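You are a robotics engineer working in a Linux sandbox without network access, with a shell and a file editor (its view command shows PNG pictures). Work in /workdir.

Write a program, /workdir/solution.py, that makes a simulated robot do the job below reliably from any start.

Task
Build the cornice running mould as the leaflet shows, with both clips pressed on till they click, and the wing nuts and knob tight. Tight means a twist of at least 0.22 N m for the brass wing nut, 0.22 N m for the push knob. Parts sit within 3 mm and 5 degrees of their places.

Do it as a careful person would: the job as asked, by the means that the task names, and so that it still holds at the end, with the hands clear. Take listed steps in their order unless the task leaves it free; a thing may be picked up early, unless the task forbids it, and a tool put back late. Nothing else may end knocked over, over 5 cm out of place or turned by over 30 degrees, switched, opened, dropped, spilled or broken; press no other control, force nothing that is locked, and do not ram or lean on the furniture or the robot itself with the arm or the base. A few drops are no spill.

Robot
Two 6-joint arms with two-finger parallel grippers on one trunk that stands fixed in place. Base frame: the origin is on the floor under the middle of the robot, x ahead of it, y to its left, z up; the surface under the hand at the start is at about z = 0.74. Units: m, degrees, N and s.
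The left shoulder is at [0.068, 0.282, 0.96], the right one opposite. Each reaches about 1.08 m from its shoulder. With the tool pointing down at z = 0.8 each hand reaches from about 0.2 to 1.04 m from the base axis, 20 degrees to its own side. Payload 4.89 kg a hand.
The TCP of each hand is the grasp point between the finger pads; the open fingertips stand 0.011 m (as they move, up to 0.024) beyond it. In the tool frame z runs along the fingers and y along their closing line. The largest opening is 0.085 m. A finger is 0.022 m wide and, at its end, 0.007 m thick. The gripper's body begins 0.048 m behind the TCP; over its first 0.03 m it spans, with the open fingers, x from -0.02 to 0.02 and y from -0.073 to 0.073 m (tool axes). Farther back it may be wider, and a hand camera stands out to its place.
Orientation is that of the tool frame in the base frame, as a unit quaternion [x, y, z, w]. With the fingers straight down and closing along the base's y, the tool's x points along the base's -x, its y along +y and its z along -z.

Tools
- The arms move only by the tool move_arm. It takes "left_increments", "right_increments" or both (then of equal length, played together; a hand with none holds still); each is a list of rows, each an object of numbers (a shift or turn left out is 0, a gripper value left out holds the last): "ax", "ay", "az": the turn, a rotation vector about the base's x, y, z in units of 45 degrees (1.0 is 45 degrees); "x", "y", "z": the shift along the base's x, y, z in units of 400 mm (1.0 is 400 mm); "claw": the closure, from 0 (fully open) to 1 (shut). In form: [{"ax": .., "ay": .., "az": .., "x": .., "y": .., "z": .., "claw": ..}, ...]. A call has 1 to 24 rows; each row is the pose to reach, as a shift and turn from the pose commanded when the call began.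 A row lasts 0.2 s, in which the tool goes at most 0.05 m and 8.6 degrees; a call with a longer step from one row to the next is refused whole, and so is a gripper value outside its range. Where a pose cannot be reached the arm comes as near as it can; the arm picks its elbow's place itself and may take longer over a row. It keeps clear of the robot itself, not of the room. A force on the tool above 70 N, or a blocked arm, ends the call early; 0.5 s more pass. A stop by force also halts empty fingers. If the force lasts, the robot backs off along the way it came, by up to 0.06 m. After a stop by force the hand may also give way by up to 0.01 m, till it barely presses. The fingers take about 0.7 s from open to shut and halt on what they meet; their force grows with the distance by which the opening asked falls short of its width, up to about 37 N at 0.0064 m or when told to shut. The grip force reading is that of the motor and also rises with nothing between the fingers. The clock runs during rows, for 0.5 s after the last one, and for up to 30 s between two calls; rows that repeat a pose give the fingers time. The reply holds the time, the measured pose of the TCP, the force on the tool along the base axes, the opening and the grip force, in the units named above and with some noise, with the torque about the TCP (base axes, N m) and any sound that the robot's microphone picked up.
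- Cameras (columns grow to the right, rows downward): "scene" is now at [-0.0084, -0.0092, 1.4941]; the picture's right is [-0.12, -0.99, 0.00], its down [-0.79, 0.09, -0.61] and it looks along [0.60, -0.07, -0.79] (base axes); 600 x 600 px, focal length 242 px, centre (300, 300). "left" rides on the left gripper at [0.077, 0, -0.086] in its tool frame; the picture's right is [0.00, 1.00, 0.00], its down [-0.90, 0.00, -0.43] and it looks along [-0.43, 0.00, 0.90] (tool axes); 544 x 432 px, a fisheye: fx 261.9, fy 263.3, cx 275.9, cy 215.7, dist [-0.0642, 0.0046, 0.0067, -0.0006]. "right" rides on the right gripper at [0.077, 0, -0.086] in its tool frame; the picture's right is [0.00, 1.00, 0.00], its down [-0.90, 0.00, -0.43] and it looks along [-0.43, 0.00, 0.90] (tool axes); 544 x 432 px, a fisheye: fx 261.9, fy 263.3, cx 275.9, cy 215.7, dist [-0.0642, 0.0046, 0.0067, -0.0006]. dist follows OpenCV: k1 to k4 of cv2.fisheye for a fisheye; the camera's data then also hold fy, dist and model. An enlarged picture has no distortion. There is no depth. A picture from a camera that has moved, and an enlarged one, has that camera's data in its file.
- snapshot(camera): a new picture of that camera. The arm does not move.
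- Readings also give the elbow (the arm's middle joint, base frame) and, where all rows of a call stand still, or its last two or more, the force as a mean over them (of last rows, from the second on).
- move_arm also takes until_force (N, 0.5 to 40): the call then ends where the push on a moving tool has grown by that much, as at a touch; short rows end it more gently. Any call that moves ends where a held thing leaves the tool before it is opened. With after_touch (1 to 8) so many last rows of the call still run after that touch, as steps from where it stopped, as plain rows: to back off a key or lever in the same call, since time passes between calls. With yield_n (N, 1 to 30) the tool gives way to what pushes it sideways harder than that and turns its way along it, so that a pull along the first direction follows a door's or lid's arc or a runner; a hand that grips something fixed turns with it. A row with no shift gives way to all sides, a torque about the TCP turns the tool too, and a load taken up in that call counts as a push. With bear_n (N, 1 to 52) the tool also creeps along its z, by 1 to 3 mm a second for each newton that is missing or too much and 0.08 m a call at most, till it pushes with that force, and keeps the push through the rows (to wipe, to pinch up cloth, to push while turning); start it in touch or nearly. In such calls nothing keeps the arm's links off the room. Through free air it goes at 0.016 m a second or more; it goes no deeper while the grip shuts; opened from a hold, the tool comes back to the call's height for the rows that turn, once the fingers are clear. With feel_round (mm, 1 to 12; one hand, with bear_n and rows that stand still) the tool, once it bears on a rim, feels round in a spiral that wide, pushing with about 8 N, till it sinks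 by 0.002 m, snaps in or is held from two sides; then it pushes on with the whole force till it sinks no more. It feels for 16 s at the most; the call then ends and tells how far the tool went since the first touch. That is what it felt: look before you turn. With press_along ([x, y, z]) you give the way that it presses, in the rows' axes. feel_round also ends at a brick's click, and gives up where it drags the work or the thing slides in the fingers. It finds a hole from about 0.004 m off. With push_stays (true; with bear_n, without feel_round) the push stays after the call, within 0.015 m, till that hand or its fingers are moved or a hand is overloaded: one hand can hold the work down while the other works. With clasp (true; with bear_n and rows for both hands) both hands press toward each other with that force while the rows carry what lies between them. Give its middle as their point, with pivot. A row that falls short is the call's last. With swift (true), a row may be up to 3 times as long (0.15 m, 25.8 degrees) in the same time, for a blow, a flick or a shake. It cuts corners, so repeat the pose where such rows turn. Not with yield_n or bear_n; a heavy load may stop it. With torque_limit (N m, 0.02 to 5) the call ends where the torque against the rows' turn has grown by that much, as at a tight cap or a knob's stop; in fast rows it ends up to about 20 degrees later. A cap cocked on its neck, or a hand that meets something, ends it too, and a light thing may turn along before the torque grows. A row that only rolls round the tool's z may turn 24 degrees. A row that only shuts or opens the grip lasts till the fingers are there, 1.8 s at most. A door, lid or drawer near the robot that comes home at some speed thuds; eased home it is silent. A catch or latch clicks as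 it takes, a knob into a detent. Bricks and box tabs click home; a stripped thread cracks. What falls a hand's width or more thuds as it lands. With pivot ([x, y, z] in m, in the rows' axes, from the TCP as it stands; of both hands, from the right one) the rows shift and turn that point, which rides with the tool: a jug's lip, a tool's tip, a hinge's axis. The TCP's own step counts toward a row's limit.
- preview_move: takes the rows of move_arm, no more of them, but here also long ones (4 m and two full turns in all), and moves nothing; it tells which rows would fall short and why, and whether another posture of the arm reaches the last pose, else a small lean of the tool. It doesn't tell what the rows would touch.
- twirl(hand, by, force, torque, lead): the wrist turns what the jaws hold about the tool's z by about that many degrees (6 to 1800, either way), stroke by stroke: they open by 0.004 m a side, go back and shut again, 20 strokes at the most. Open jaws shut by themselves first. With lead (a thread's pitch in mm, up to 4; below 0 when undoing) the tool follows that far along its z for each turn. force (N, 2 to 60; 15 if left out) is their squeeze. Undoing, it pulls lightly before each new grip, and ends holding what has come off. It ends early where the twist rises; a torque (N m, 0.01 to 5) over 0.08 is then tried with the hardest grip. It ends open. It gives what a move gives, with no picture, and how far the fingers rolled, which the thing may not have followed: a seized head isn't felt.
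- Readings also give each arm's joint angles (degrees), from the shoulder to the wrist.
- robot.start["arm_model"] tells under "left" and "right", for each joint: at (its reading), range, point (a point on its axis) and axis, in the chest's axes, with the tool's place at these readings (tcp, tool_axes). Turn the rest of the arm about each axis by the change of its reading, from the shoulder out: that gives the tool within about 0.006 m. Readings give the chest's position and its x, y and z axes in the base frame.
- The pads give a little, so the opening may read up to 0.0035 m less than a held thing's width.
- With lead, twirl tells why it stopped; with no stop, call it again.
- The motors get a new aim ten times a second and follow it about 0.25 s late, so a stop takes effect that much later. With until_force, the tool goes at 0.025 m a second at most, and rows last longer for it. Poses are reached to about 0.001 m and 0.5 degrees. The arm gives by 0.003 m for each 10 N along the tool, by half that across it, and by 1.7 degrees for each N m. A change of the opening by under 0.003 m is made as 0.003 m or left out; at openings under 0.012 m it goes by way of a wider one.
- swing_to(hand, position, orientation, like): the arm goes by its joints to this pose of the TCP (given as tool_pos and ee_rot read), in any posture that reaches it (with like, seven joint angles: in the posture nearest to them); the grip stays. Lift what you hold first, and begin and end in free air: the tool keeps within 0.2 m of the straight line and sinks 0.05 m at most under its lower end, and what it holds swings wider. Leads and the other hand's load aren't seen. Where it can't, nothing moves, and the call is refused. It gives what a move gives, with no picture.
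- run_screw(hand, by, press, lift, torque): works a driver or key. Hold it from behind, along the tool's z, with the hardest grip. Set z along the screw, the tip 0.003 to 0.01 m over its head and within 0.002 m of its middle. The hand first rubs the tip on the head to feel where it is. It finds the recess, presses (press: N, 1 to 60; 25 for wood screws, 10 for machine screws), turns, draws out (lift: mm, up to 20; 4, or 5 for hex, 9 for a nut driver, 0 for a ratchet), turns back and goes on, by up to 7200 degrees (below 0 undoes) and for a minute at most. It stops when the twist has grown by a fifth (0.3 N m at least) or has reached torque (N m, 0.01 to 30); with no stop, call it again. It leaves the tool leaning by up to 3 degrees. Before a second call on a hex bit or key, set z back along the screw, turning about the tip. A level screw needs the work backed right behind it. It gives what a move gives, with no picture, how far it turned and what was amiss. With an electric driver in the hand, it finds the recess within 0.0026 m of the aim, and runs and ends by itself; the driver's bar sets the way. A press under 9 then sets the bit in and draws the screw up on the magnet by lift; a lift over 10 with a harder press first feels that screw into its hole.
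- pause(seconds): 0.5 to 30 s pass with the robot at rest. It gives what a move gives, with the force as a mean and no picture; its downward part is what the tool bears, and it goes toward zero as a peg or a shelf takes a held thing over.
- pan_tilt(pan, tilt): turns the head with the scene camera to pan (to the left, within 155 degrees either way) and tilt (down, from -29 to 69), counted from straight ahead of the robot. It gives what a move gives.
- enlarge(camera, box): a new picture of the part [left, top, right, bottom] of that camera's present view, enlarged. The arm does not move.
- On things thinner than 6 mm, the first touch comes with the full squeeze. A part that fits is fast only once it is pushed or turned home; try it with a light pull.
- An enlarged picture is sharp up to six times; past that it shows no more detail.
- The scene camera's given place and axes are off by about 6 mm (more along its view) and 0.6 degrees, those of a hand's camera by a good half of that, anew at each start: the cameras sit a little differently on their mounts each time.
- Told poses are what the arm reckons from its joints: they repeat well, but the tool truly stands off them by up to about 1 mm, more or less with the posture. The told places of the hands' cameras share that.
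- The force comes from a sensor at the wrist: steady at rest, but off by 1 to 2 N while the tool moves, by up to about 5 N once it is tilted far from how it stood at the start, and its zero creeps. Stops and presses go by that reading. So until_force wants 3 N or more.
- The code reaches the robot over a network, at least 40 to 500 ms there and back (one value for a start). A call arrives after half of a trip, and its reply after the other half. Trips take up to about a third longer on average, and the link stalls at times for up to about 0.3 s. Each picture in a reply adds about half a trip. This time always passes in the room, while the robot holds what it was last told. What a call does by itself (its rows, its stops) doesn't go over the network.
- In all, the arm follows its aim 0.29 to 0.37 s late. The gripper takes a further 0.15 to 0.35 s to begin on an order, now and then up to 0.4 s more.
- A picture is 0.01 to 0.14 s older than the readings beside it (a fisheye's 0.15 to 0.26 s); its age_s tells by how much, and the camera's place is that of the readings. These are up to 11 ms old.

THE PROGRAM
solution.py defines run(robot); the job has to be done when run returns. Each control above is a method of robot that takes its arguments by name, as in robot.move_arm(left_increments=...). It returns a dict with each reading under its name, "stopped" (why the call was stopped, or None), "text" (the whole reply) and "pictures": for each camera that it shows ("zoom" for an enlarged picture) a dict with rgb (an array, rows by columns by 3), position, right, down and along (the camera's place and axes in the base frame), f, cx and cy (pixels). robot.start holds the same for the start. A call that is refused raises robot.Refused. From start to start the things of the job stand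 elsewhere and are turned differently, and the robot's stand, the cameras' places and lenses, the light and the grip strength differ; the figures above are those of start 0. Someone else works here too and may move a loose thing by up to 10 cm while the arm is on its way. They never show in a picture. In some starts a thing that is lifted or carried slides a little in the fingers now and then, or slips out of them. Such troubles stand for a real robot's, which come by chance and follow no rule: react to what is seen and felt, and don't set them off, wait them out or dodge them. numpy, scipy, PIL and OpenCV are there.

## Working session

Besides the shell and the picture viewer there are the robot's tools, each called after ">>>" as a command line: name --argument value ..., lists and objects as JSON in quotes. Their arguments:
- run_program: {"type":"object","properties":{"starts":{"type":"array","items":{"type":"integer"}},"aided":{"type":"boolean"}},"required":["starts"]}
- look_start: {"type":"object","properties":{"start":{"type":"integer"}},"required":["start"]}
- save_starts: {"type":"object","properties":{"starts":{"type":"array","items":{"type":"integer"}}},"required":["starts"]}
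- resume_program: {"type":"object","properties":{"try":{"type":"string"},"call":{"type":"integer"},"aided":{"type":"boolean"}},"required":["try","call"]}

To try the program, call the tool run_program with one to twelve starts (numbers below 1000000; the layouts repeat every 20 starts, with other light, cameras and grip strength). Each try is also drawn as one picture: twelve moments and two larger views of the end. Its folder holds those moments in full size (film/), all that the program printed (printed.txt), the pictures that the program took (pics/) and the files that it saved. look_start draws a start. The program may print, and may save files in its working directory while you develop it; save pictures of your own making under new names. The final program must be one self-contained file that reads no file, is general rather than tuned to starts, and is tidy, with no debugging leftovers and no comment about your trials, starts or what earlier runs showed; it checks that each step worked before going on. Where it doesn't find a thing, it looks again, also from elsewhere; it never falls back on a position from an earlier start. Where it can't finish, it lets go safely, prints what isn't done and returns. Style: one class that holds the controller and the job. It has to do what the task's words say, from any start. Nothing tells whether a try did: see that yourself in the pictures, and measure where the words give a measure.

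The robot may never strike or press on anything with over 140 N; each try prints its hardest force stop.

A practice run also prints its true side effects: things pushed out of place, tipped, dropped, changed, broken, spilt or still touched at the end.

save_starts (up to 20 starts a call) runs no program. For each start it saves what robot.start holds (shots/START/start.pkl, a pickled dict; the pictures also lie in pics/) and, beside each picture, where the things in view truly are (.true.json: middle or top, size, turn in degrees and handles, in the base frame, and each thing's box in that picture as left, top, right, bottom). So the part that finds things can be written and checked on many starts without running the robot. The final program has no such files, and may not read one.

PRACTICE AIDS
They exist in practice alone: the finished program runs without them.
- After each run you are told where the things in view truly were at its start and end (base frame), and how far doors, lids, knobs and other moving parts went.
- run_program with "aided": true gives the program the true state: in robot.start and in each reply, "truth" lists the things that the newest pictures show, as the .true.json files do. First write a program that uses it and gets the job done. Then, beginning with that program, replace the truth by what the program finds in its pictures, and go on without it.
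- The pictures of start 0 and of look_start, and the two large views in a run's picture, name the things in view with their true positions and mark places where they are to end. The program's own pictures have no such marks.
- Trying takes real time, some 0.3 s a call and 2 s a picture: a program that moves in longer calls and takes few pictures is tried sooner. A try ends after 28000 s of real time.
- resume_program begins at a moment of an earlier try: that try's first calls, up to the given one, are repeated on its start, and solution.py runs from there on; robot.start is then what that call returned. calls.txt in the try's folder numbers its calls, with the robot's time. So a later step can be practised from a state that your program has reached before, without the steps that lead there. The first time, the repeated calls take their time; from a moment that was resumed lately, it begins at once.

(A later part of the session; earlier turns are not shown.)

View /workdir/tmp/a.png

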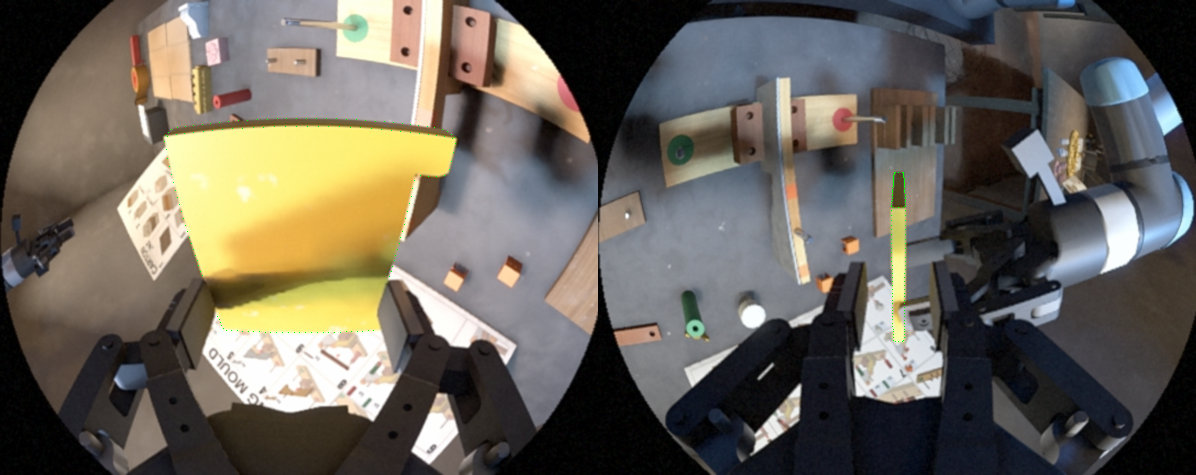

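```bash
cd /workdir && wc -l src/*.py && cat src/h_handling.py
```

```text
   162 src/a_geometry.py
   230 src/b_parts.py
   220 src/c_vision.py
   230 src/d_finding.py
   164 src/e_room.py
   170 src/f_motion.py
   245 src/g_looking.py
   352 src/h_handling.py
   331 src/i_job.py
  2104 total

    # ------------------------------------------------------------------------ choosing a grip

    def reaches(self, hand, pose, heights):
        """Whether an arm can take a pose with its wrist clear of the robot and all things."""
        arm, wrist = self.arms[hand], apply(pose, -WRIST * Z)[:2]
        ways = {side: length(wrist - self.arms[side].points[0, :2]) for side in HANDS}
        if (ways.pop(hand) > 880 or min(ways.values()) < 325
                or length(wrist) < TRUNK or wrist[1] * SIDES[hand] < -240):
            return False
        angles = solve_arm(arm, pose, 7)
        return angles is not None and headroom(heights, forward(arm, angles)[1][3:5]) > 100

    def easiest(self, hand, ends, heights):
        """Of some ends of a carry, the cheapest one that an arm can reach, with its cost."""
        def cost(end):
            way = end.tool[:3, 3] - self.arms[hand].points[0]
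            roll = wrap(heading(-end.tool[:3, 0]) - heading(way))
            balks = sum(side == hand and length(end.tool[:2, 3] - place) < 30
                        for side, place in self.balks)
            return end.cost + (roll / 130) ** 2 + length(way) / 600 + 2 * balks

        return next(((cost(end), end) for end in sorted(ends, key=cost)
                     if end.cost < 50 and self.reaches(hand, end.tool, heights)), (np.inf, None))

    def handiest(self, ends):
        """The cheapest of some ends that either arm can reach, if any. That arm is put to use."""
        heights = cv2.dilate(self.heights(), disc(60))
        choices = {hand: self.easiest(hand, ends, heights) for hand in HANDS}
        self.use(min(HANDS, key=lambda hand: choices[hand][0] + 0.3 * (hand != self.hand)))
        return choices[self.hand][1]

    def options(self, part, goals, slant=50, starts=None):
        """The hands and grips that take a part to one of some (cost, pose) goals, the best first.

        It starts from where it lies, or from the best of some (cost, pose) starts.
        """
        ignored = [other for other in self.fitted_parts()
                   if part is self.slipper or other.kind.name == "zinc profile"]
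        known = relief(self.things(part, *ignored))
        maps = np.array([cv2.erode(known, disc(2))] + [
            cv2.dilate(heights, disc(margin))
            for heights, margin in itertools.product((known, self.clutter), (2, 10))])
        broad = cv2.dilate(np.maximum(known, self.clutter), disc(60))
        starts = [(cost, pose @ twin) for cost, pose in starts or [(0, part.pose)]
                  for twin in part.kind.twins]
        options, flattest = [], 68 if part.kind.name in PLATES else 50
        for cost, grip, width in grips_of(part.kind):
            picks = [start for start in starts if lean(start[1] @ grip @ DOWN) < flattest
                     and not any(same_grip(start[1] @ grip, snag) for snag in part.snags)]
            places = [goal for goal in goals if lean(goal[1] @ grip @ DOWN) < slant]
            if picks and places:
                ends = [[grip_at(*end, grip, width, maps) for end in side]
                        for side in (picks, places)]
                for hand in HANDS:
                    (first, pick), (last, place) = (self.easiest(hand, side, broad)
                                                    for side in ends)
                    if pick and place:
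                        options.append(SimpleNamespace(
                            cost=cost + first + last + 0.3 * (hand != self.hand), hand=hand,
                            grip=grip, width=width, pick=pick, place=place))
        return sorted(options, key=lambda option: option.cost)

    def plan(self, part, goals, slant=50, starts=None):
        """The best option that the robot itself finds in reach, if any. Its hand is put to use."""
        for option in self.options(part, goals, slant, starts)[:8]:
            self.use(option.hand)
            if self.passable(option.pick.tool) and self.passable(option.place.tool):
                return option
        return None

    def passable(self, goal):
        route = self.route(self.aim[self.hand], shift(z=110) @ goal)
        poses = route[::-1 - len(route) // 8][::-1] + [goal]
        return "short" not in self.call("preview_move", **self.rows(poses))["text"]

    def spots(self, part, rest):
        """The (cost, pose) of some roomy places on the bench to put a part down."""
        heights = np.maximum(self.heights(part), relief([(ZONE, self.site)]))
        places = GRID[33:215:7, ::7].reshape(-1, 3)
        reach = np.min([length((places - arm.points[0])[:, :2]) for arm in self.arms.values()], 0)
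        unchanged = (length(places - part.pose[:3, 3]) < 40) & (part.pose[2, 2] > 0.99)
        places = places[(reach > 335) & (length(places[:, :2]) > TRUNK + 20)
                        & (abs(places[:, 1]) < 430) & ~unchanged]
        room, hemmed_in, goals = room_in(heights), room_in(heights > 45)[cells(places)] < 70, []
        for yaw in range(0, 360, 30):
            free = room[cells(places[:, None] + footprint(part.form, turn(Z, yaw) @ rest))].min(1)
            costs = (60 / np.clip(free - 6, 1, 30) + length(places - part.pose[:3, 3]) / 200
                     + hemmed_in * (2 if part.form.radius < 25 else 0.5))
            goals += [(costs[i], on_bench(*places[i, :2], yaw) @ rest)
                      for i in np.argsort(costs)[:9:4] if free[i] > 8]
        return goals

    def stages(self, part):
        """Goals for a part: upright spots first, then those from which one grip leads on."""
        onward = self.spots(part, part.kind.rests[0])
        yield onward
        for rest in part.kind.rests[1:]:
            if lean(rest) < lean(part.pose) + 20:
                spots = self.spots(part, rest)
                option = spots and self.plan(part, onward, starts=spots)
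                best = [(0, option.pick.pose)] if option else []
                onward = onward + best
                yield best + [(cost + 10, pose) for cost, pose in spots]

    # ------------------------------------------------------------------------ taking and putting

    def fetch(self, part, goals, slant=50):
        """Takes a part so that it can go to one of the goals, by way of the bench if need be.

        goals gives the (cost, pose) goals as things then stand. Returns the goal chosen.
        """
        for _ in range(8):
            self.find(part)
            for other in self.burdens(part):
                self.set_aside(other)
            option = self.plan(part, goals(), slant)
            if option is None and part.kind.name in PLATES:
                option = self.plan(part, meetings(part.form))
                if option is None:
                    self.make_room(part)
                elif self.take(part, option):
                    return self.hand_over(option.place, goals())
            elif option is None:
                self.set_aside(part)
            elif self.take(part, option):
                return option.place
        raise RuntimeError(f"the {part.kind.name} could not be picked up")

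    def neighbours(self, part, gap):
        """The loose parts, but for the plates, that lie within a gap of a part."""
        def apart(other):
            return gap_to(part.form, part.pose, apply(other.pose, other.form.edges[:, 0])).min()

        return [other for other in self.loose_parts() if other is not part
                and other.pose is not None and other.kind.name not in PLATES and apart(other) < gap]

    def burdens(self, part):
        """The loose parts that may be leaning or standing on a part."""
        top = apply(part.pose, part.form.solids[0])[:, 2].max()
        return [other for other in self.neighbours(part, 4) if other.form.radius < part.form.radius
                and apply(other.pose, other.form.corners)[:, 2].max() > top]

    def set_aside(self, part, crowded_out=False):
        """Puts a part on a free spot, as nearly upright as one grip allows."""
        for _ in range(6):
            self.find(part)
            for other in self.burdens(part):
                self.set_aside(other)
            options = (self.plan(part, goals) for goals in self.stages(part))
            option = next(filter(None, options), None)
            if option is None:
                self.make_room(part, crowded_out)
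            elif self.take(part, option):
                return self.put_down(option.place)
        part.pose, part.snags = None, []
        raise RuntimeError(f"the {part.kind.name} could not be moved")

    def make_room(self, part, crowded_out=False):
        """Frees a part that no grip gets at, by moving a neighbour or else pushing it."""
        crowd = self.neighbours(part, 12) or self.neighbours(part, 40)
        if crowd and not crowded_out:
            self.set_aside(crowd[0], crowded_out=True)
        else:
            self.shove(part)

    def shove(self, part):
        """Pushes a part into the open with the shut fingertips."""
        end = self.handiest(list(pushes(part.form, part.pose, self.heights(part))))
        if end:
            self.travel(shift(z=30) @ end.tool, 0)
            if self.feel(end.tool, 4, 3) < 3:
                self.feel(shift(*end.way) @ end.tool, 4, 4)
            self.move(shift(z=40) @ self.aim[self.hand])
        part.snags = []
        self.lose(part)

    def take(self, part, option):
        """Looks at a part from two sides and grips it, unless it no longer lies as planned."""
        part.pose, pick = option.pick.pose, option.pick.tool
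        part.snags.append(pick)
        views = []
        for back, roll in (110, -35 * np.sign(self.roll(pick))), (55, 0):
            pose = pick @ shift(z=-back) @ turn(Z, roll)
            if not self.reaches(self.hand, pose, self.clutter):
                pose = shift(z=back) @ pick @ turn(Z, roll)
            self.travel(self.clear_of_things(pose, option.pick.opening), option.pick.opening)
            views += self.look_at(part)
        result = measured(views, part.kind, part.pose, self.things(part))
        if result.support < 0.5 or result.weakest < 0.38:
            self.lose(part)
            return False
        self.shift_part(part, result.pose)
        for other in self.neighbours(part, 80):
            self.confirm(other, views[::2], 6, 0.6)
        way, spin = difference(pick, part.pose @ option.grip)
        if way > 5 or spin > 8:
            part.snags.pop()
            return False
        self.reach_round(part, option)
        self.grasp(part, option)
        self.origin, self.origin.pose = option.pick, part.pose
        if part.kind.name in PLATES:
            self.origin = self.slots.setdefault(part.kind.name, self.origin)
        self.feel(shift(z=14) @ self.aim[self.hand], 20, 5)
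        return True

    def reach_round(self, part, option):
        """Brings the open fingers down round a part, as steeply as their pads allow."""
        pick = part.pose @ option.grip
        lowest = apply(pick, hand_points(round(option.width)))[:, 2].min()
        floor = min(BENCH + 1.5, apply(part.pose, part.form.corners)[:, 2].max() - 3)
        goal = shift(z=max(0, floor - lowest)) @ pick
        up = unit(Z - goal[2, 1] * goal[:3, 1])
        above = shift(*up * (self.tool()[2, 3] - goal[2, 3])) @ goal
        if lean(goal @ DOWN) > 5:
            self.travel(self.clear_of_things(above, option.pick.opening))
        else:
            self.move(above)
        if any(self.feel(shift(*up * back) @ goal, 5, 4) > 2.5
               for back in ((35, 0) if up[2] < 0.99 else (0,))):
            raise RuntimeError(f"the fingers met something on the way to the {part.kind.name}")

    def grasp(self, part, option):
        self.play([self.aim[self.hand]], 0)
        if not max(option.width - 4, 1) < self.opening() < option.width + 2:
            raise RuntimeError(f"the fingers did not close on the {part.kind.name}")
        offset = (inverse(self.tool()) @ part.pose @ option.grip)[:3, 3] * (1, 0, 1)
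        self.held, self.hold = part, shift(*offset) @ inverse(option.grip)
        self.width, self.sunk, part.snags = option.width, 0.0, []

    def hand_over(self, meeting, goals):
        """Passes a plate that is held by its edges to the other hand. Returns the goal chosen."""
        def clear(option):
            points = apply(option.pick.tool, hand_points(round(option.pick.opening)))
            return gap_to(hand_cover(85), self.tool(), points).min() > 5

        part, giver = self.held, self.hand
        self.travel(meeting.tool)
        views = self.look_at(part)
        self.watch_hold(views)
        option = next((option for option in self.options(part, goals, 3)
                       if option.hand != giver and clear(option)), None)
        if option is None:
            raise RuntimeError(f"the other hand cannot take the {part.kind.name}")
        self.held, self.hand = None, option.hand
        try:
            self.travel(option.pick.tool @ shift(z=-170), option.pick.opening)
            self.move(option.pick.tool @ shift(z=-60))
            part.pose = fit(views + [self.look()], part.form, part.pose, (3,) * 6).pose
            self.feel(part.pose @ option.grip, 5, 4)
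            self.grasp(part, option)
        finally:
            keeper = option.hand if self.held else giver
            self.held, self.hand = None, HANDS[keeper == HANDS[0]]
            self.release(FULL_OPENING if self.hand == giver else option.pick.opening)
            self.play(between(self.aim[self.hand], self.aim[self.hand] @ shift(z=-170), 15))
            self.use(keeper)
            self.held = part
        return option.place

    def clear_of_things(self, pose, opening):
        """A pose of the empty hand, raised as far as it takes to be clear of everything."""
        points = apply(pose, hand_points(round(opening)))
        return shift(z=max(0, 8 - headroom(cv2.dilate(self.heights(), disc(8)), points))) @ pose

    def watch_hold(self, views):
        """Finds how the held part sits between the pads, where it may have slid down or swung."""
        part, others, frame = self.held, self.things(self.held), self.tool() @ shift(z=15)
        spin = 4 if part.kind.name == "wing nut" else 0.5
        result = fit(views, part.form, part.pose, (1, 0.3, 0.1, 0.1, 0.2, spin), others, 1.5, frame)
        slid = max((fit(views, part.form, shift(z=-drop) @ part.pose, (1, 0.3, 3, 0.1, 2, spin),
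                        others, 2, frame) for drop in range(-4, 25, 4)),
                   key=lambda result: result.support)
        slid = fit(views, part.form, slid.pose, (1, 0.3, 2, 0.1, 2, spin), others, 1, frame)
        was, now = (pose @ inverse(part.pose) @ frame for pose in (result.pose, slid.pose))
        way, swing = difference(was, now)
        sunk = self.sunk + was[2, 3] - now[2, 3]
        if slid.support > result.support + 0.06 and sunk > -1 and (way > 1.5 or swing > 2.2):
            result, self.sunk = slid, sunk
        if result.support > 0.4:
            self.hold = inverse(self.tool()) @ result.pose
            self.shift_part(part, result.pose)

    def put_down(self, end):
        """Lowers the held part till the bench bears it, and lets go."""
        clear = 75 if self.held.kind.name in PLATES else 25
        self.travel(shift(z=clear) @ end.pose @ inverse(self.hold))
        self.watch_hold([self.look()])
        goal = end.pose @ inverse(self.hold)
        self.move(shift(z=clear) @ goal)
        if self.feel(shift(z=6) @ goal, 4, 4) < 2:
            self.feel(shift(z=-8) @ goal, 4, 1.3)
        part = self.held
        self.release(end.opening)
        self.shift_part(part, end.pose)

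    def release(self, opening):
        self.held = None
        self.play([self.aim[self.hand]], opening)

    def let_go(self):
        """Puts back what is held, opens the fingers and lifts the hand clear."""
        try:
            if self.held:
                self.put_down(self.origin)
        except (RuntimeError, self.robot.Refused):
            if self.held:
                self.play(between(self.aim[self.hand], shift(z=-250) @ self.aim[self.hand], 4),
                          until_force=4)
        self.release(min(self.opening() + 10, FULL_OPENING))
        self.play(between(self.aim[self.hand], shift(z=70) @ self.aim[self.hand], 15))

    # ------------------------------------------------------------------------ setting out

    def choose_site(self):
        """The slipper's pose with room for the whole mould that takes the fewest moves."""
        sites = np.array([self.slipper.pose] + [on_bench(*site) for site in itertools.product(
            range(250, 480, 15), range(-180, 240, 15), range(-180, 1, 15))])

        def spread(points):
            return np.einsum("sij,pj->spi", sites[:, :3, :3], points) + sites[:, None, :3, 3]

        outline = spread(np.vstack([footprint(self.slipper.form), footprint(self.stock.form),
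                                    [(0, 52, 0), (0, -52, 0), (25, 190, 0)]]))
        room = room_in(np.maximum(self.clutter, relief(self.rack)))[cells(outline)].min(1)
        room = np.minimum(room, outline[..., 0].min(1) - BENCH_FRONT)
        costs = 20 / np.clip(room - 4, 0.1, 25) + 1.3 * (np.arange(len(sites)) > 0)
        studs = spread([(-STUD_X, 0, 0), (STUD_X, 0, 0), (0, 170, 0)])
        for arm in self.arms.values():
            ways = (studs - arm.points[0])[..., :2]
            costs += 0.1 * np.maximum(abs(length(ways) - 580).max(1) - 240, 0)
            costs += 20 * ((unit(ways[:, 2]) * sites[:, :2, 1]).sum(1) < -0.8)
        costs += 0.1 * np.maximum(abs(studs[..., 1]).max(1) - 225, 0)
        for part in self.loose_parts():
            costs += in_the_way(part, sites) * (1.5 if part.kind.name == "brace" else 1)
        return sites[(costs - 0.3 * sites[:, 0, 1]).argmin()]

    def clear_site(self, wanted=None):
        """Moves the loose parts out of the mould's way, but for the kind that is wanted next."""
        self.find(*self.loose_parts())
        for part in sorted(self.loose_parts(), key=lambda part: -part.form.corners[:, 2].max()):
            if part.kind.name != wanted and in_the_way(part, self.site[None])[0]:
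                self.set_aside(part)

    def set_out(self):
        """Makes room for the mould and lays the slipper there."""
        self.find(*self.parts)
        self.site = self.choose_site()
        self.clear_site()
        if max(difference(self.slipper.pose, self.site)) > 5:
            self.put_down(self.fetch(self.slipper, lambda: [(0, self.site)]))
```

```bash
cd /workdir && cat src/e_room.py && cat ed.py && cat pl.sh
```

```text
# ---------------------------------------------------------------------------- room on the bench

def clutter_map(views, known):
    """A cautious guess at the height of whatever is neither bare bench nor a known thing.

    Such things show by their colour or, in the enlarged views, by edges that are no shadows.
    """
    bare, edged = np.zeros((2, *GRID.shape[:2]), bool)
    for view in views:
        red, green, blue = cv2.split(cv2.blur(view.rgb, (3, 3)) / bench_colour(view))
        warmth, brightness = (red + 0.1) / (blue + 0.1), np.maximum(red, green)
        plain = (warmth > 0.55) & (warmth < 1.5) & (brightness > 0.3) & (brightness < 1.6)
        unknown = silhouette(view, known, 5) == 0
        bare |= on_grid(view, plain | ~unknown, GRID) > 0.5
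        if view is not views[-1]:
            edges = cv2.dilate(edge_maps(view).max(0) * unknown, disc(2))
            edged |= on_grid(view, edges, GRID) > 155
    taken = cv2.morphologyEx(np.uint8(~bare), cv2.MORPH_OPEN, disc(5)) | edged
    taken = cv2.morphologyEx(taken * (GRID[..., 0] > BENCH_FRONT + 25), cv2.MORPH_CLOSE, disc(3))
    apart, solid = room_in(relief(known)), np.zeros_like(taken)
    for outline in cv2.findContours(taken, cv2.RETR_EXTERNAL, cv2.CHAIN_APPROX_NONE)[0]:
        size = 2 * CELL * cv2.minEnclosingCircle(outline)[1]
        if size > 32 and apart[outline[:, 0, 1], outline[:, 0, 0]].max() > 22:
            cv2.fillPoly(solid, [cv2.convexHull(outline) if size < 170 else outline], 1)
    return np.float32(solid * np.clip(2 * room_in(1 - solid), 70, 280))


def disc(radius):
    return cv2.getStructuringElement(cv2.MORPH_ELLIPSE, (2 * int(radius / CELL) + 1,) * 2)


def room_in(heights):
    """How far each cell lies from the nearest one that is taken."""
    return CELL * ndimage.distance_transform_edt(heights == 0)


def cells(points):
    """The rows and columns of the bench's grid under some points."""
    index = ((points[..., :2] - GRID[0, 0, :2]) / CELL).round().astype(np.int32)
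    return index[..., 0].clip(0, GRID.shape[0] - 1), index[..., 1].clip(0, GRID.shape[1] - 1)


def relief(things):
    """The heights of some (shape, pose) things over the bench."""
    heights = np.zeros(GRID.shape[:2], np.float32)
    solids = [apply(pose, corners) for form, pose in things for corners in form.solids]
    for corners in sorted(solids, key=lambda corners: corners[:, 2].max()):
        outline = cv2.convexHull(np.column_stack(cells(corners)[::-1]))
        cv2.fillConvexPoly(heights, outline, max(corners[:, 2].max() - BENCH, 1))
    return heights


def headroom(heights, points):
    """How far the lowest of some points stays over each of a stack of height maps."""
    return (points[:, 2] - BENCH - heights[(..., *cells(points))]).min(-1)


def footprint(form, pose=np.eye(4)):
    """Points on the bench under a shape's edges."""
    points = apply(pose, form.edges[:, 0]) * (1, 1, 0)
    return np.unique((points / 5).round(), axis=0) * 5


def in_the_way(part, sites):
    """For each of some sites of the mould, whether a loose part lies where it is to be built."""
    if part.pose is None or part.kind.name in PLATES:
        return np.zeros(len(sites), bool)
    points = footprint(part.form, part.pose) + (BENCH + 1) * Z
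    local = np.einsum("sji,spj->spi", sites[:, :3, :3], points - sites[:, None, :3, 3])
    faces = ZONE.planes[part.kind.name != "cheek block"]
    return (local @ faces[:, :3].T + faces[:, 3]).max(2).min(1) < 0


def grips_of(kind):
    """The (cost, tool's pose in the part's frame, width) of each way to take a kind of part.

    Slanting pads hold best by their lower corners; to turn a part over they take it by their ends.
    """
    for rank, (point, across, width) in enumerate(kind.grips):
        for side, tilt in itertools.product((0, 180), range(-180, 180, 15)):
            tips = (shift(*point) @ turn(across) @ turn(Z, side) @ DOWN @ turn(Y, tilt)
                    @ shift(z=-fingertip(width)))
            slant = abs(np.sin(np.radians(2 * tilt)))
            yield 0.3 * (rank + slant), tips @ shift(z=9 - 6.5 * slant), width
            if 15 < abs(tilt) < 50:
                yield 0.3 * rank, tips @ shift(4.6 * np.sign(tilt), 0, 6.4), width


def between(start, end, stride, swing=8.0):
    """Poses in a straight line from one pose to another, without the first."""
    way, spin = end[:3, 3] - start[:3, 3], turn_between(start, end)
    count = int(max(length(way) / stride, length(spin) / swing) + 0.999) or 1
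    axes = shift(*-start[:3, 3]) @ start
    return [shift(*start[:3, 3] + way * share) @ turn(spin, share) @ axes
            for share in np.arange(1, count + 1) / count]


def steps(start, end, stride):
    """Evenly spaced numbers from one to another, without the first."""
    return np.linspace(start, end, int(abs(end - start) / stride) + 2)[1:]


def thinned(path, stride):
    """Poses along a path, after its first, that each lie one row's way from the one before."""
    dense = [pose for start, end in zip(path, path[1:]) for pose in between(start, end, 8, 2)]
    kept = [path[0]]
    for pose, following in zip(dense, dense[1:]):
        if (length(following[:3, 3] - kept[-1][:3, 3]) > stride
                or length(turn_between(kept[-1], following)) > 8):
            kept.append(pose)
    return kept[1:] + [path[-1]]


def grip_at(cost, pose, grip, width, maps):
    """One end of a carry, with the opening that suits it and a cost for slant and crowding.

    The height maps are three of the known things and two of the rest, with growing margins.
    """
    tool, choices = pose @ grip, []
    shut = headroom(maps, apply(tool, hand_points(round(width))))
    for opening, extra in (min(width + 22, FULL_OPENING), 0), (width + 9, 0.5), (width + 4, 5):
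        room = np.minimum(shut, headroom(maps, apply(tool, hand_points(round(opening)))))
        overlap = np.maximum(-room[3:], 0) @ (1 / 20, 1 / 50)
        choices.append((extra + overlap + (room < -2) @ np.array([100, 3, 1, 2.5, 0.5]), opening))
    crowding, opening = min(choices)
    return SimpleNamespace(cost=cost + crowding + lean(tool @ DOWN) / 20, pose=pose, tool=tool,
                           opening=opening)


def pushes(form, pose, heights):
    """The ways to set the shut fingertips behind a thing and push it, each with its cost."""
    corners, middle = apply(pose, form.corners), apply(pose, form.middle)
    outline, floor = footprint(form, pose), max(corners[:, 2].min(), BENCH)
    around = cv2.dilate(heights, disc(2))
    at_first = cv2.dilate(np.maximum(heights, relief([(form, pose)])), disc(2))
    room = room_in(heights > floor - BENCH + 0.5)
    for angle in range(0, 360, 15):
        way = turn(Z, angle)[:3, 0]
        rooms = np.array([room[cells(outline + way * far)].min() for far in range(0, 41, 10)])
        if rooms[-1] <= rooms[0]:
            continue
        for gap, yaw, tilt in itertools.product((13, 22), range(0, 360, 30), (0, 25, -25)):
            behind = middle + way * (((corners - middle) @ way).min() - gap)
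            tool = (shift(*behind[:2], floor + 3 + abs(tilt) / 5) @ turn(Z, angle + yaw) @ DOWN
                    @ turn(Y, tilt) @ shift(z=-fingertip(0)))
            points = apply(tool, hand_points(0))
            if headroom(at_first, points) > 0 and all(headroom(around, points + way * far) > 0
                                                      for far in steps(0, gap + 35, 15)):
                cost = sum(20 / (3 + rooms)) + (yaw % 90 > 0) + abs(tilt) / 20
                yield SimpleNamespace(cost=cost, tool=tool, way=way * (gap + 35))


def meetings(form):
    """The (cost, pose) of the places in the air where a plate can pass from hand to hand."""
    return [(0, shift(450, 85 * side, BENCH + 230) @ turn(X, 45 * side) @ turn(Z, yaw)
             @ shift(*-form.middle)) for side in (-1, 1) for yaw in (-90, 90)]


def same_grip(first, second):
    """Whether two poses of the tool put the fingers in much the same place."""
    alike = abs((first[:3, :3] * second[:3, :3]).sum(0)).min() > 0.95
    return alike and difference(first, second)[0] < 10
import glob
def sub(old,new,n=1):
    hits=[f for f in sorted(glob.glob('/workdir/src/[a-z]_*.py'))+['/workdir/dev/debug.py'] if old in open(f).read()]
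    assert len(hits)==1,(hits,old[:60]); s=open(hits[0]).read(); assert n==0 or s.count(old)==n,(s.count(old),old[:60])
    open(hits[0],'w').write(s.replace(old,new))
def fn(name,new):
    """replace a whole function or method (name like '    def foo' or 'def foo')"""
    import re
    ind=len(name)-len(name.lstrip())
    for f in sorted(glob.glob('/workdir/src/[a-z]_*.py')):
        L=open(f).read().split('\n')
        for i,l in enumerate(L):
            if l.startswith(name+'('):
                j=i+1
                while j<len(L) and (not L[j].strip() or len(L[j])-len(L[j].lstrip())>ind): j+=1
                if new.strip():
                    while not L[j-1].strip(): j-=1
                    L[i:j]=new.strip('\n').split('\n')
                else: L[i:j]=[]
                open(f,'w').write('\n'.join(L)); return
    raise KeyError(name)
#!/bin/bash
# pl.sh BATCH [lines]: plate recovery digest
for r in /workdir/runs/$1_*; do echo "== ${r#*start}"; sed -n '/DROP/,$p' $r/dev.txt | grep "DROP\|seek_plate\|hand_over\|shove\|!! \| take [szp]\|^.* search\|Error" | grep -v "slipped out" | sed 's/^\[\([0-9]*\) [0-9]*s\] */\1 /; s/ profile//; s/ piece//; s/  */ /g' | cut -c1-125 | head -${2:-12}; done
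```

```bash
cd /workdir && cat src/b_parts.py
```

```text
# ---------------------------------------------------------------------------- the kit

STUD_X, STUD_Y = 115.0, 115.0
DOWEL_X = (-21.4, 32.75)
PLATE_TOP = 85.0


def peg(x, y, bottom, top):
    return lathe([(4, bottom), (4, top - 2.5), (2.6, top)], x, y, sides=16)


def notched(thickness, near, far, top):
    """The part of a plate that straddles the slipper."""
    legs = [[(end, 8), (39.2 * side, 8), (37.7 * side, 11), (37.7 * side, 20), (end, 20)]
            for side, end in ((-1, near), (1, far))]
    body = [(near, 20), (far, 20), (far, top), (near, top)]
    return [sheet(thickness, outline) for outline in (body, *legs)]


def arch(thickness, underside):
    """The part of a plate that reaches out from the slipper, over an underside of (y, z)."""
    return [sheet(thickness, [(a, low), (b, next_low), (b, PLATE_TOP), (a, PLATE_TOP)])
            for (a, low), (b, next_low) in zip(underside, underside[1:]) if b > a]


def clip_marks():
    """The rims of the two orange patches on the stock."""
    top = PLATE_TOP + 0.1
    return [row for y in (61, 77, 160, 176)
            for row in edge_samples(np.array([-5, y, top]), np.array([5, y, top]), Z, Z, 1.5)]


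WING = [(6, 2.5), (16, 5), (21, 12), (20, 19), (14.3, 20), (6, 10.5)]
SHAPES = {
    "slipper": shape(
        [box((-140, 140), (-37.5, 37.5), (0, 20)), peg(-STUD_X, 0, 20.1, 111),
         peg(STUD_X, 0, 20.1, 121), *(peg(x, y, 20.1, 50) for x in DOWEL_X for y in (-20, 20))],
        circle(18, -STUD_X, 0, 20.1) + circle(18, STUD_X, 0, 20.1), spacing=4),
    "cheek block": shape([box((-15, 15), (-32, 32), (0, 40))],
                         bore(4.5, 0, -20, 40) + bore(4.5, 0, 20, 40)),
    "stock": shape(
        notched(12, -55, 49, PLATE_TOP) + [peg(0, STUD_Y, PLATE_TOP + 0.1, 119)]
        + arch(12, [(49, 57), (74.5, 54.5), (165, 12), (165, 0), (185, 0)]), clip_marks(), 4),
    "zinc profile": shape(
        notched(2.4, -55, 51.5, PLATE_TOP)
        + arch(2.4, [(51.5, 52), (65, 52), (65, 46), (80, 45.5), (116, 22.5), (131, 21.5),
                     (131, 16), (148, 12), (155, 4), (165, 4), (165, 0), (185, 0)]), spacing=4),
    "packing piece": shape(notched(8, -52, 52, 98), spacing=3),
    "clip": shape([box((-10.4, 10.4), (-10.7, 10.7), (14.3, 21.6)),
                   box((-10.4, -8), (-10.8, 10.8), (0, 14.3)),
                   box((8, 10.4), (-10.8, 10.8), (0, 14.3))], spacing=1.5),
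    "red pillar": shape([lathe([(12, 0), (12, 65)], sides=32)], bore(4.5, 0, 0, 65)),
    "green pillar": shape([lathe([(12, 0), (12, 75)], sides=32)], bore(4.5, 0, 0, 75)),
    "brace": shape([box((-94.3, 94.3), (-12, 12), (0, 10))],
                   bore(5.1, -81.3, 0, 10) + bore(5.1, 81.3, 0, 10), spacing=3.5),
    "wing nut": shape([lathe([(8, 0), (8, 11)], sides=32),
                       *(apply(turn(Z, angle), sheet(4, WING)) for angle in (90, -90))],
                      bore(4.3, 0, 0, 11), spacing=1.5),
    "knob": shape([lathe([(12, 17), (19, 24.5), (19, 40.5), (12, 47)], sides=12),
                   lathe([(12, 0), (12, 17)], sides=24)], circle(4.3, 0, 0, 0, -Z), spacing=2),
}
RACK = shape([box((-31, 31), (-66, 196), (-12, 0)), box((-19, 19), (-36, 36), (0, 47))],
             spacing=50)
ZONE = shape([box((-160, 160), (-68, 68), (0, 10)),
              np.vstack([box((-165, 165), (-68, 60), (0, 10)), box((-40, 50), (212,), (0, 10))])],
             spacing=50)


def make_kind(name, count, colour, repeat, grips, tips=(), props=(), reversible=False, raised=0.0):
    """What is known of a kind of part.

    colour gives the ranges of its hue and saturation and its least brightness against the
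    bench; it looks the same when turned by repeat. Each grip is a point between the pads, the
    rotation vector that takes y to their closing line, and the width. tips are the turns with
    which it may lie on the bench, props those with which it may lean on something.
    """
    form = SHAPES[name]
    rests = [turn(*tip) @ shift(*-form.middle) for tip in ((Z, 0), *tips, *props)]
    rests = [shift(z=-apply(rest, form.corners)[:, 2].min()) @ rest for rest in rests]
    rests[0] = shift(z=raised) @ rests[0]
    spins = [turn(Z, angle) for angle in range(0, 360, repeat or 30)]
    flip = shift(*form.middle) @ turn(X, 180) @ shift(*-form.middle)
    return SimpleNamespace(name=name, form=form, count=count, colour=colour, repeat=repeat,
                           grips=grips, rests=rests[:1 + len(tips)], lies=rests, spins=spins,
                           twins=spins + [flip @ spin for spin in spins] * reversible)


WOOD, BROWN = (18, 75, 0.08, 0.85, 0.9), (-8, 27, 0.22, 1.1, 0)
FACET = turn(Z, 15)[:3, 1]  # the edge over which the knob tips
PLATES = ("stock", "zinc profile", "packing piece")
KINDS = {kind.name: kind for kind in (
    make_kind("slipper", 1, WOOD, 360, [((x, 0, 12), 0 * Z, 75) for x in (0, 8, -8)]),
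    make_kind("stock", 1, WOOD, 360,
              [((0, y, 62), 90 * Z, 12) for y in (64, 88, 145)]
              + [((x, y, 52.5), 90 * X, 65) for y in (10, -20) for x in (-4, 4)], raised=12),
    make_kind("packing piece", 1, (34, 68, 0.45, 1.1, 0), 180,
              [((0, y, z), 90 * Z, 8) for y, z in ((0, 83), (0, 95), (30, 83), (-30, 83))]
              + [((x, y, 59), 90 * X, 78) for y in (22, -22) for x in (-6, 6)], raised=20),
    make_kind("zinc profile", 1, None, 360,
              [((0, y, z), 90 * Z, 2.4) for y, z in ((62, 73), (62, 88), (88, 73), (145, 73))]
              + [((x, y, 52.5), 90 * X, 65) for y in (10, -20) for x in (-8, 8)], raised=12),
    make_kind("brace", 2, BROWN, 180,
              [((x, 0, 10.5), 0 * Z, 24) for x in (0, 15, -15, 30, -30)]
              + [((x, 12, 5), 90 * X, 10) for x in (0, 30, -30)],
              [(X, 90)], [(X, 55), (Y, 15), (Y, 30), (Y, 45)], True),
    make_kind("cheek block", 2, BROWN, 180, [((0, 0, 20), 90 * Z, 30), ((0, 0, 20), 0 * Z, 64)],
              [(Y, 90), (X, 90)], [(Y, 25), (X, 25)], True),
    make_kind("red pillar", 1, (-18, 11, 0.33, 1.1, 0), 0,
              [((0, 0, z), 0 * Z, 24) for z in (48, 58, 36, 24)], [(Y, 90)], [(Y, 78)], True),
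    make_kind("green pillar", 1, (80, 182, 0.17, 1.1, 0), 0,
              [((0, 0, z), 0 * Z, 24) for z in (58, 68, 44, 28)], [(Y, 90)], [(Y, 78)], True),
    make_kind("knob", 1, (-400, 400, -1, 0.42, 1.45), 30, [((0, 0, 32), 15 * Z, 38)],
              [(FACET, 74), (X, 180)], [(FACET, 90), (FACET, 136)]),
    make_kind("clip", 2, (4, 42, 0.28, 1.1, 0.7), 180,
              [((0, 0, 11), 90 * Z, 20.8), ((0, 0, 11), 0 * Z, 22), ((0, 0, 11), 90 * X, 22)],
              [(Y, 90), (X, 90), (X, 180)]),
    make_kind("wing nut", 2, (25, 72, 0.15, 1.1, 0.1), 180,
              [((0, 0, 10.5), 0 * Z, 16), ((0, 0, 12), 90 * Z, 42)], [(X, 90), (X, 180)],
              [(X, 140)]))}


def make_seat(name, title, place, rise, base="slipper"):
    """A part's place on the slipper or the stock, and how far above it the part first enters."""
    spins = KINDS["knob" if name == "wing nut" else name].spins
    return SimpleNamespace(name=name, title=title, place=place, rise=rise, base=base, spins=spins)


SEATS = (
    make_seat("cheek block", "red side's cheek block", shift(DOWEL_X[0], 0, 20), 30),
    make_seat("cheek block", "green side's cheek block", shift(DOWEL_X[1], 0, 20), 30),
    make_seat("stock", "stock", shift(0.4), 12),
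    make_seat("zinc profile", "zinc profile", shift(7.8), 12),
    make_seat("packing piece", "packing piece", shift(13.2), 12),
    make_seat("clip", "inner clip", shift(1.3, 69, 71), 14, "stock"),
    make_seat("clip", "outer clip", shift(1.3, 168, 71), 14, "stock"),
    make_seat("red pillar", "red pillar", shift(-STUD_X, 0, 20), 91),
    make_seat("green pillar", "green pillar", shift(STUD_X, 0, 20), 101),
    make_seat("brace", "red side's brace", shift(-STUD_X, 0, 85), 34),
    make_seat("brace", "green side's brace", shift(STUD_X, 0, 95), 26),
    make_seat("wing nut", "red side's wing nut", shift(-STUD_X, 0, 95), 16),
    make_seat("wing nut", "green side's wing nut", shift(STUD_X, 0, 105), 16),
    make_seat("knob", "knob", shift(0, STUD_Y, 105), 14, "stock"))


# ---------------------------------------------------------------------------- the hand and arm

FULL_OPENING = 85.3
WRIST = 242.0  # from the TCP back to the wrist's last bend
TRUNK = 242.0  # how near the wrist may come to the trunk's axis


def fingertip(opening):
    """How far the fingertips stand beyond the TCP."""
    return float(np.interp(opening, (0, 10, 21, 32, 43, 54, 64, 75, 85),
                           (24.0, 24.4, 24.3, 23.6, 22.2, 20.2, 17.8, 14.6, 11.0)))


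def hand_solids(opening):
    """The gripper and its camera as convex solids in the tool's frame; the pads come first."""
    half, tip = opening / 2, fingertip(opening)
    elbow = 63 + opening / 8
    finger = [box((-11, 11), (half, half + 7), (tip - 38, tip)),
              box((-8, 8), (half + 7, half + 13.5), (tip - 42, tip - 6.5)),
              box((-18, 18), (half + 1, half + 30), (tip - 55, tip - 39)),
              np.vstack([box((-18, 18), (half + 1, half + 30), (tip - 55,)),
                         box((-18, 18), (6, elbow), (-62, -90))])]
    return [solid * (1, side, 1) for solid in finger for side in (-1, 1)] + [
        box((-20, 20), (-35, 35), (-90, -48)), lathe([(30, -80), (40, -97), (40, -190)], sides=8),
        box((-56, -30), (-18, 18), (-126, -82)), box((38, 97), (-15, 15), (-128, -84))]


@functools.lru_cache(None)
def hand_cover(opening):
    """What of the hand its own camera sees."""
    return shape(hand_solids(opening)[:-1], spacing=50)


@functools.lru_cache(None)
def hand_points(opening):
    """Points all over the hand's surface."""
    points = []
    for corners in hand_solids(opening):
        faces = ConvexHull(corners).equations
        spacing = 5 if corners[:, 2].max() > -20 else 10
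        grid = box(*(np.linspace(low, high, int((high - low) / spacing) + 2)
                     for low, high in zip(corners.min(0), corners.max(0))))
        depth = (grid @ faces[:, :3].T + faces[:, 3]).max(1)
        points += [corners, grid[(depth < 0.1) & (depth > -4)]]
    return np.vstack(points)


def make_arm(model, chest):
    """The six moving joints of an arm, in the base frame."""
    moving = [i for i, (low, high) in enumerate(model["range"]) if high > low]
    tool = shift(*1000 * np.array(model["tcp"]))
    tool[:3, :3] = Rotation.from_matrix(np.array(model["tool_axes"]).T).as_matrix()
    return SimpleNamespace(
        moving=moving, tool=chest @ tool, at=np.array(model["at"])[moving],
        limits=np.array(model["range"])[moving],
        points=apply(chest, 1000 * np.array(model["point"])[moving]),
        axes=np.array(model["axis"])[moving] @ chest[:3, :3].T)


def forward(arm, angles):
    """The tool's pose, and a point and the axis of each joint."""
    chain, points, axes = np.eye(4), [], []
    for point, axis, angle in zip(arm.points, arm.axes, angles - arm.at):
        points.append(apply(chain, point))
        axes.append(chain[:3, :3] @ axis)
        chain = chain @ shift(*point) @ turn(axis, angle) @ shift(*-point)
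    return chain @ arm.tool, np.array(points), np.array(axes)


def solve_arm(arm, goal, margin=0.0):
    """The joint angles that reach a pose with a margin to their ends, or None."""
    swing = heading(goal[:3, 3] - arm.points[0]) - heading(arm.tool[:3, 3] - arm.points[0])
    angles = arm.at + np.eye(6)[0] * swing * arm.axes[0, 2]
    for _ in range(25):
        tool, points, axes = forward(arm, angles)
        miss = np.concatenate([goal[:3, 3] - tool[:3, 3], 4 * turn_between(tool, goal)])
        if length(miss) < 0.2:
            angles[5] = wrap(angles[5])
            free = (angles > arm.limits[:, 0] + margin) & (angles < arm.limits[:, 1] - margin)
            return angles if free.all() else None
        rates = np.hstack([np.radians(np.cross(axes, tool[:3, 3] - points)), 4 * axes]).T
        step = np.linalg.solve(rates.T @ rates + 0.02 * np.eye(6), rates.T @ miss)
        angles = angles + step * min(1, 30 / abs(step).max())
    return None
```

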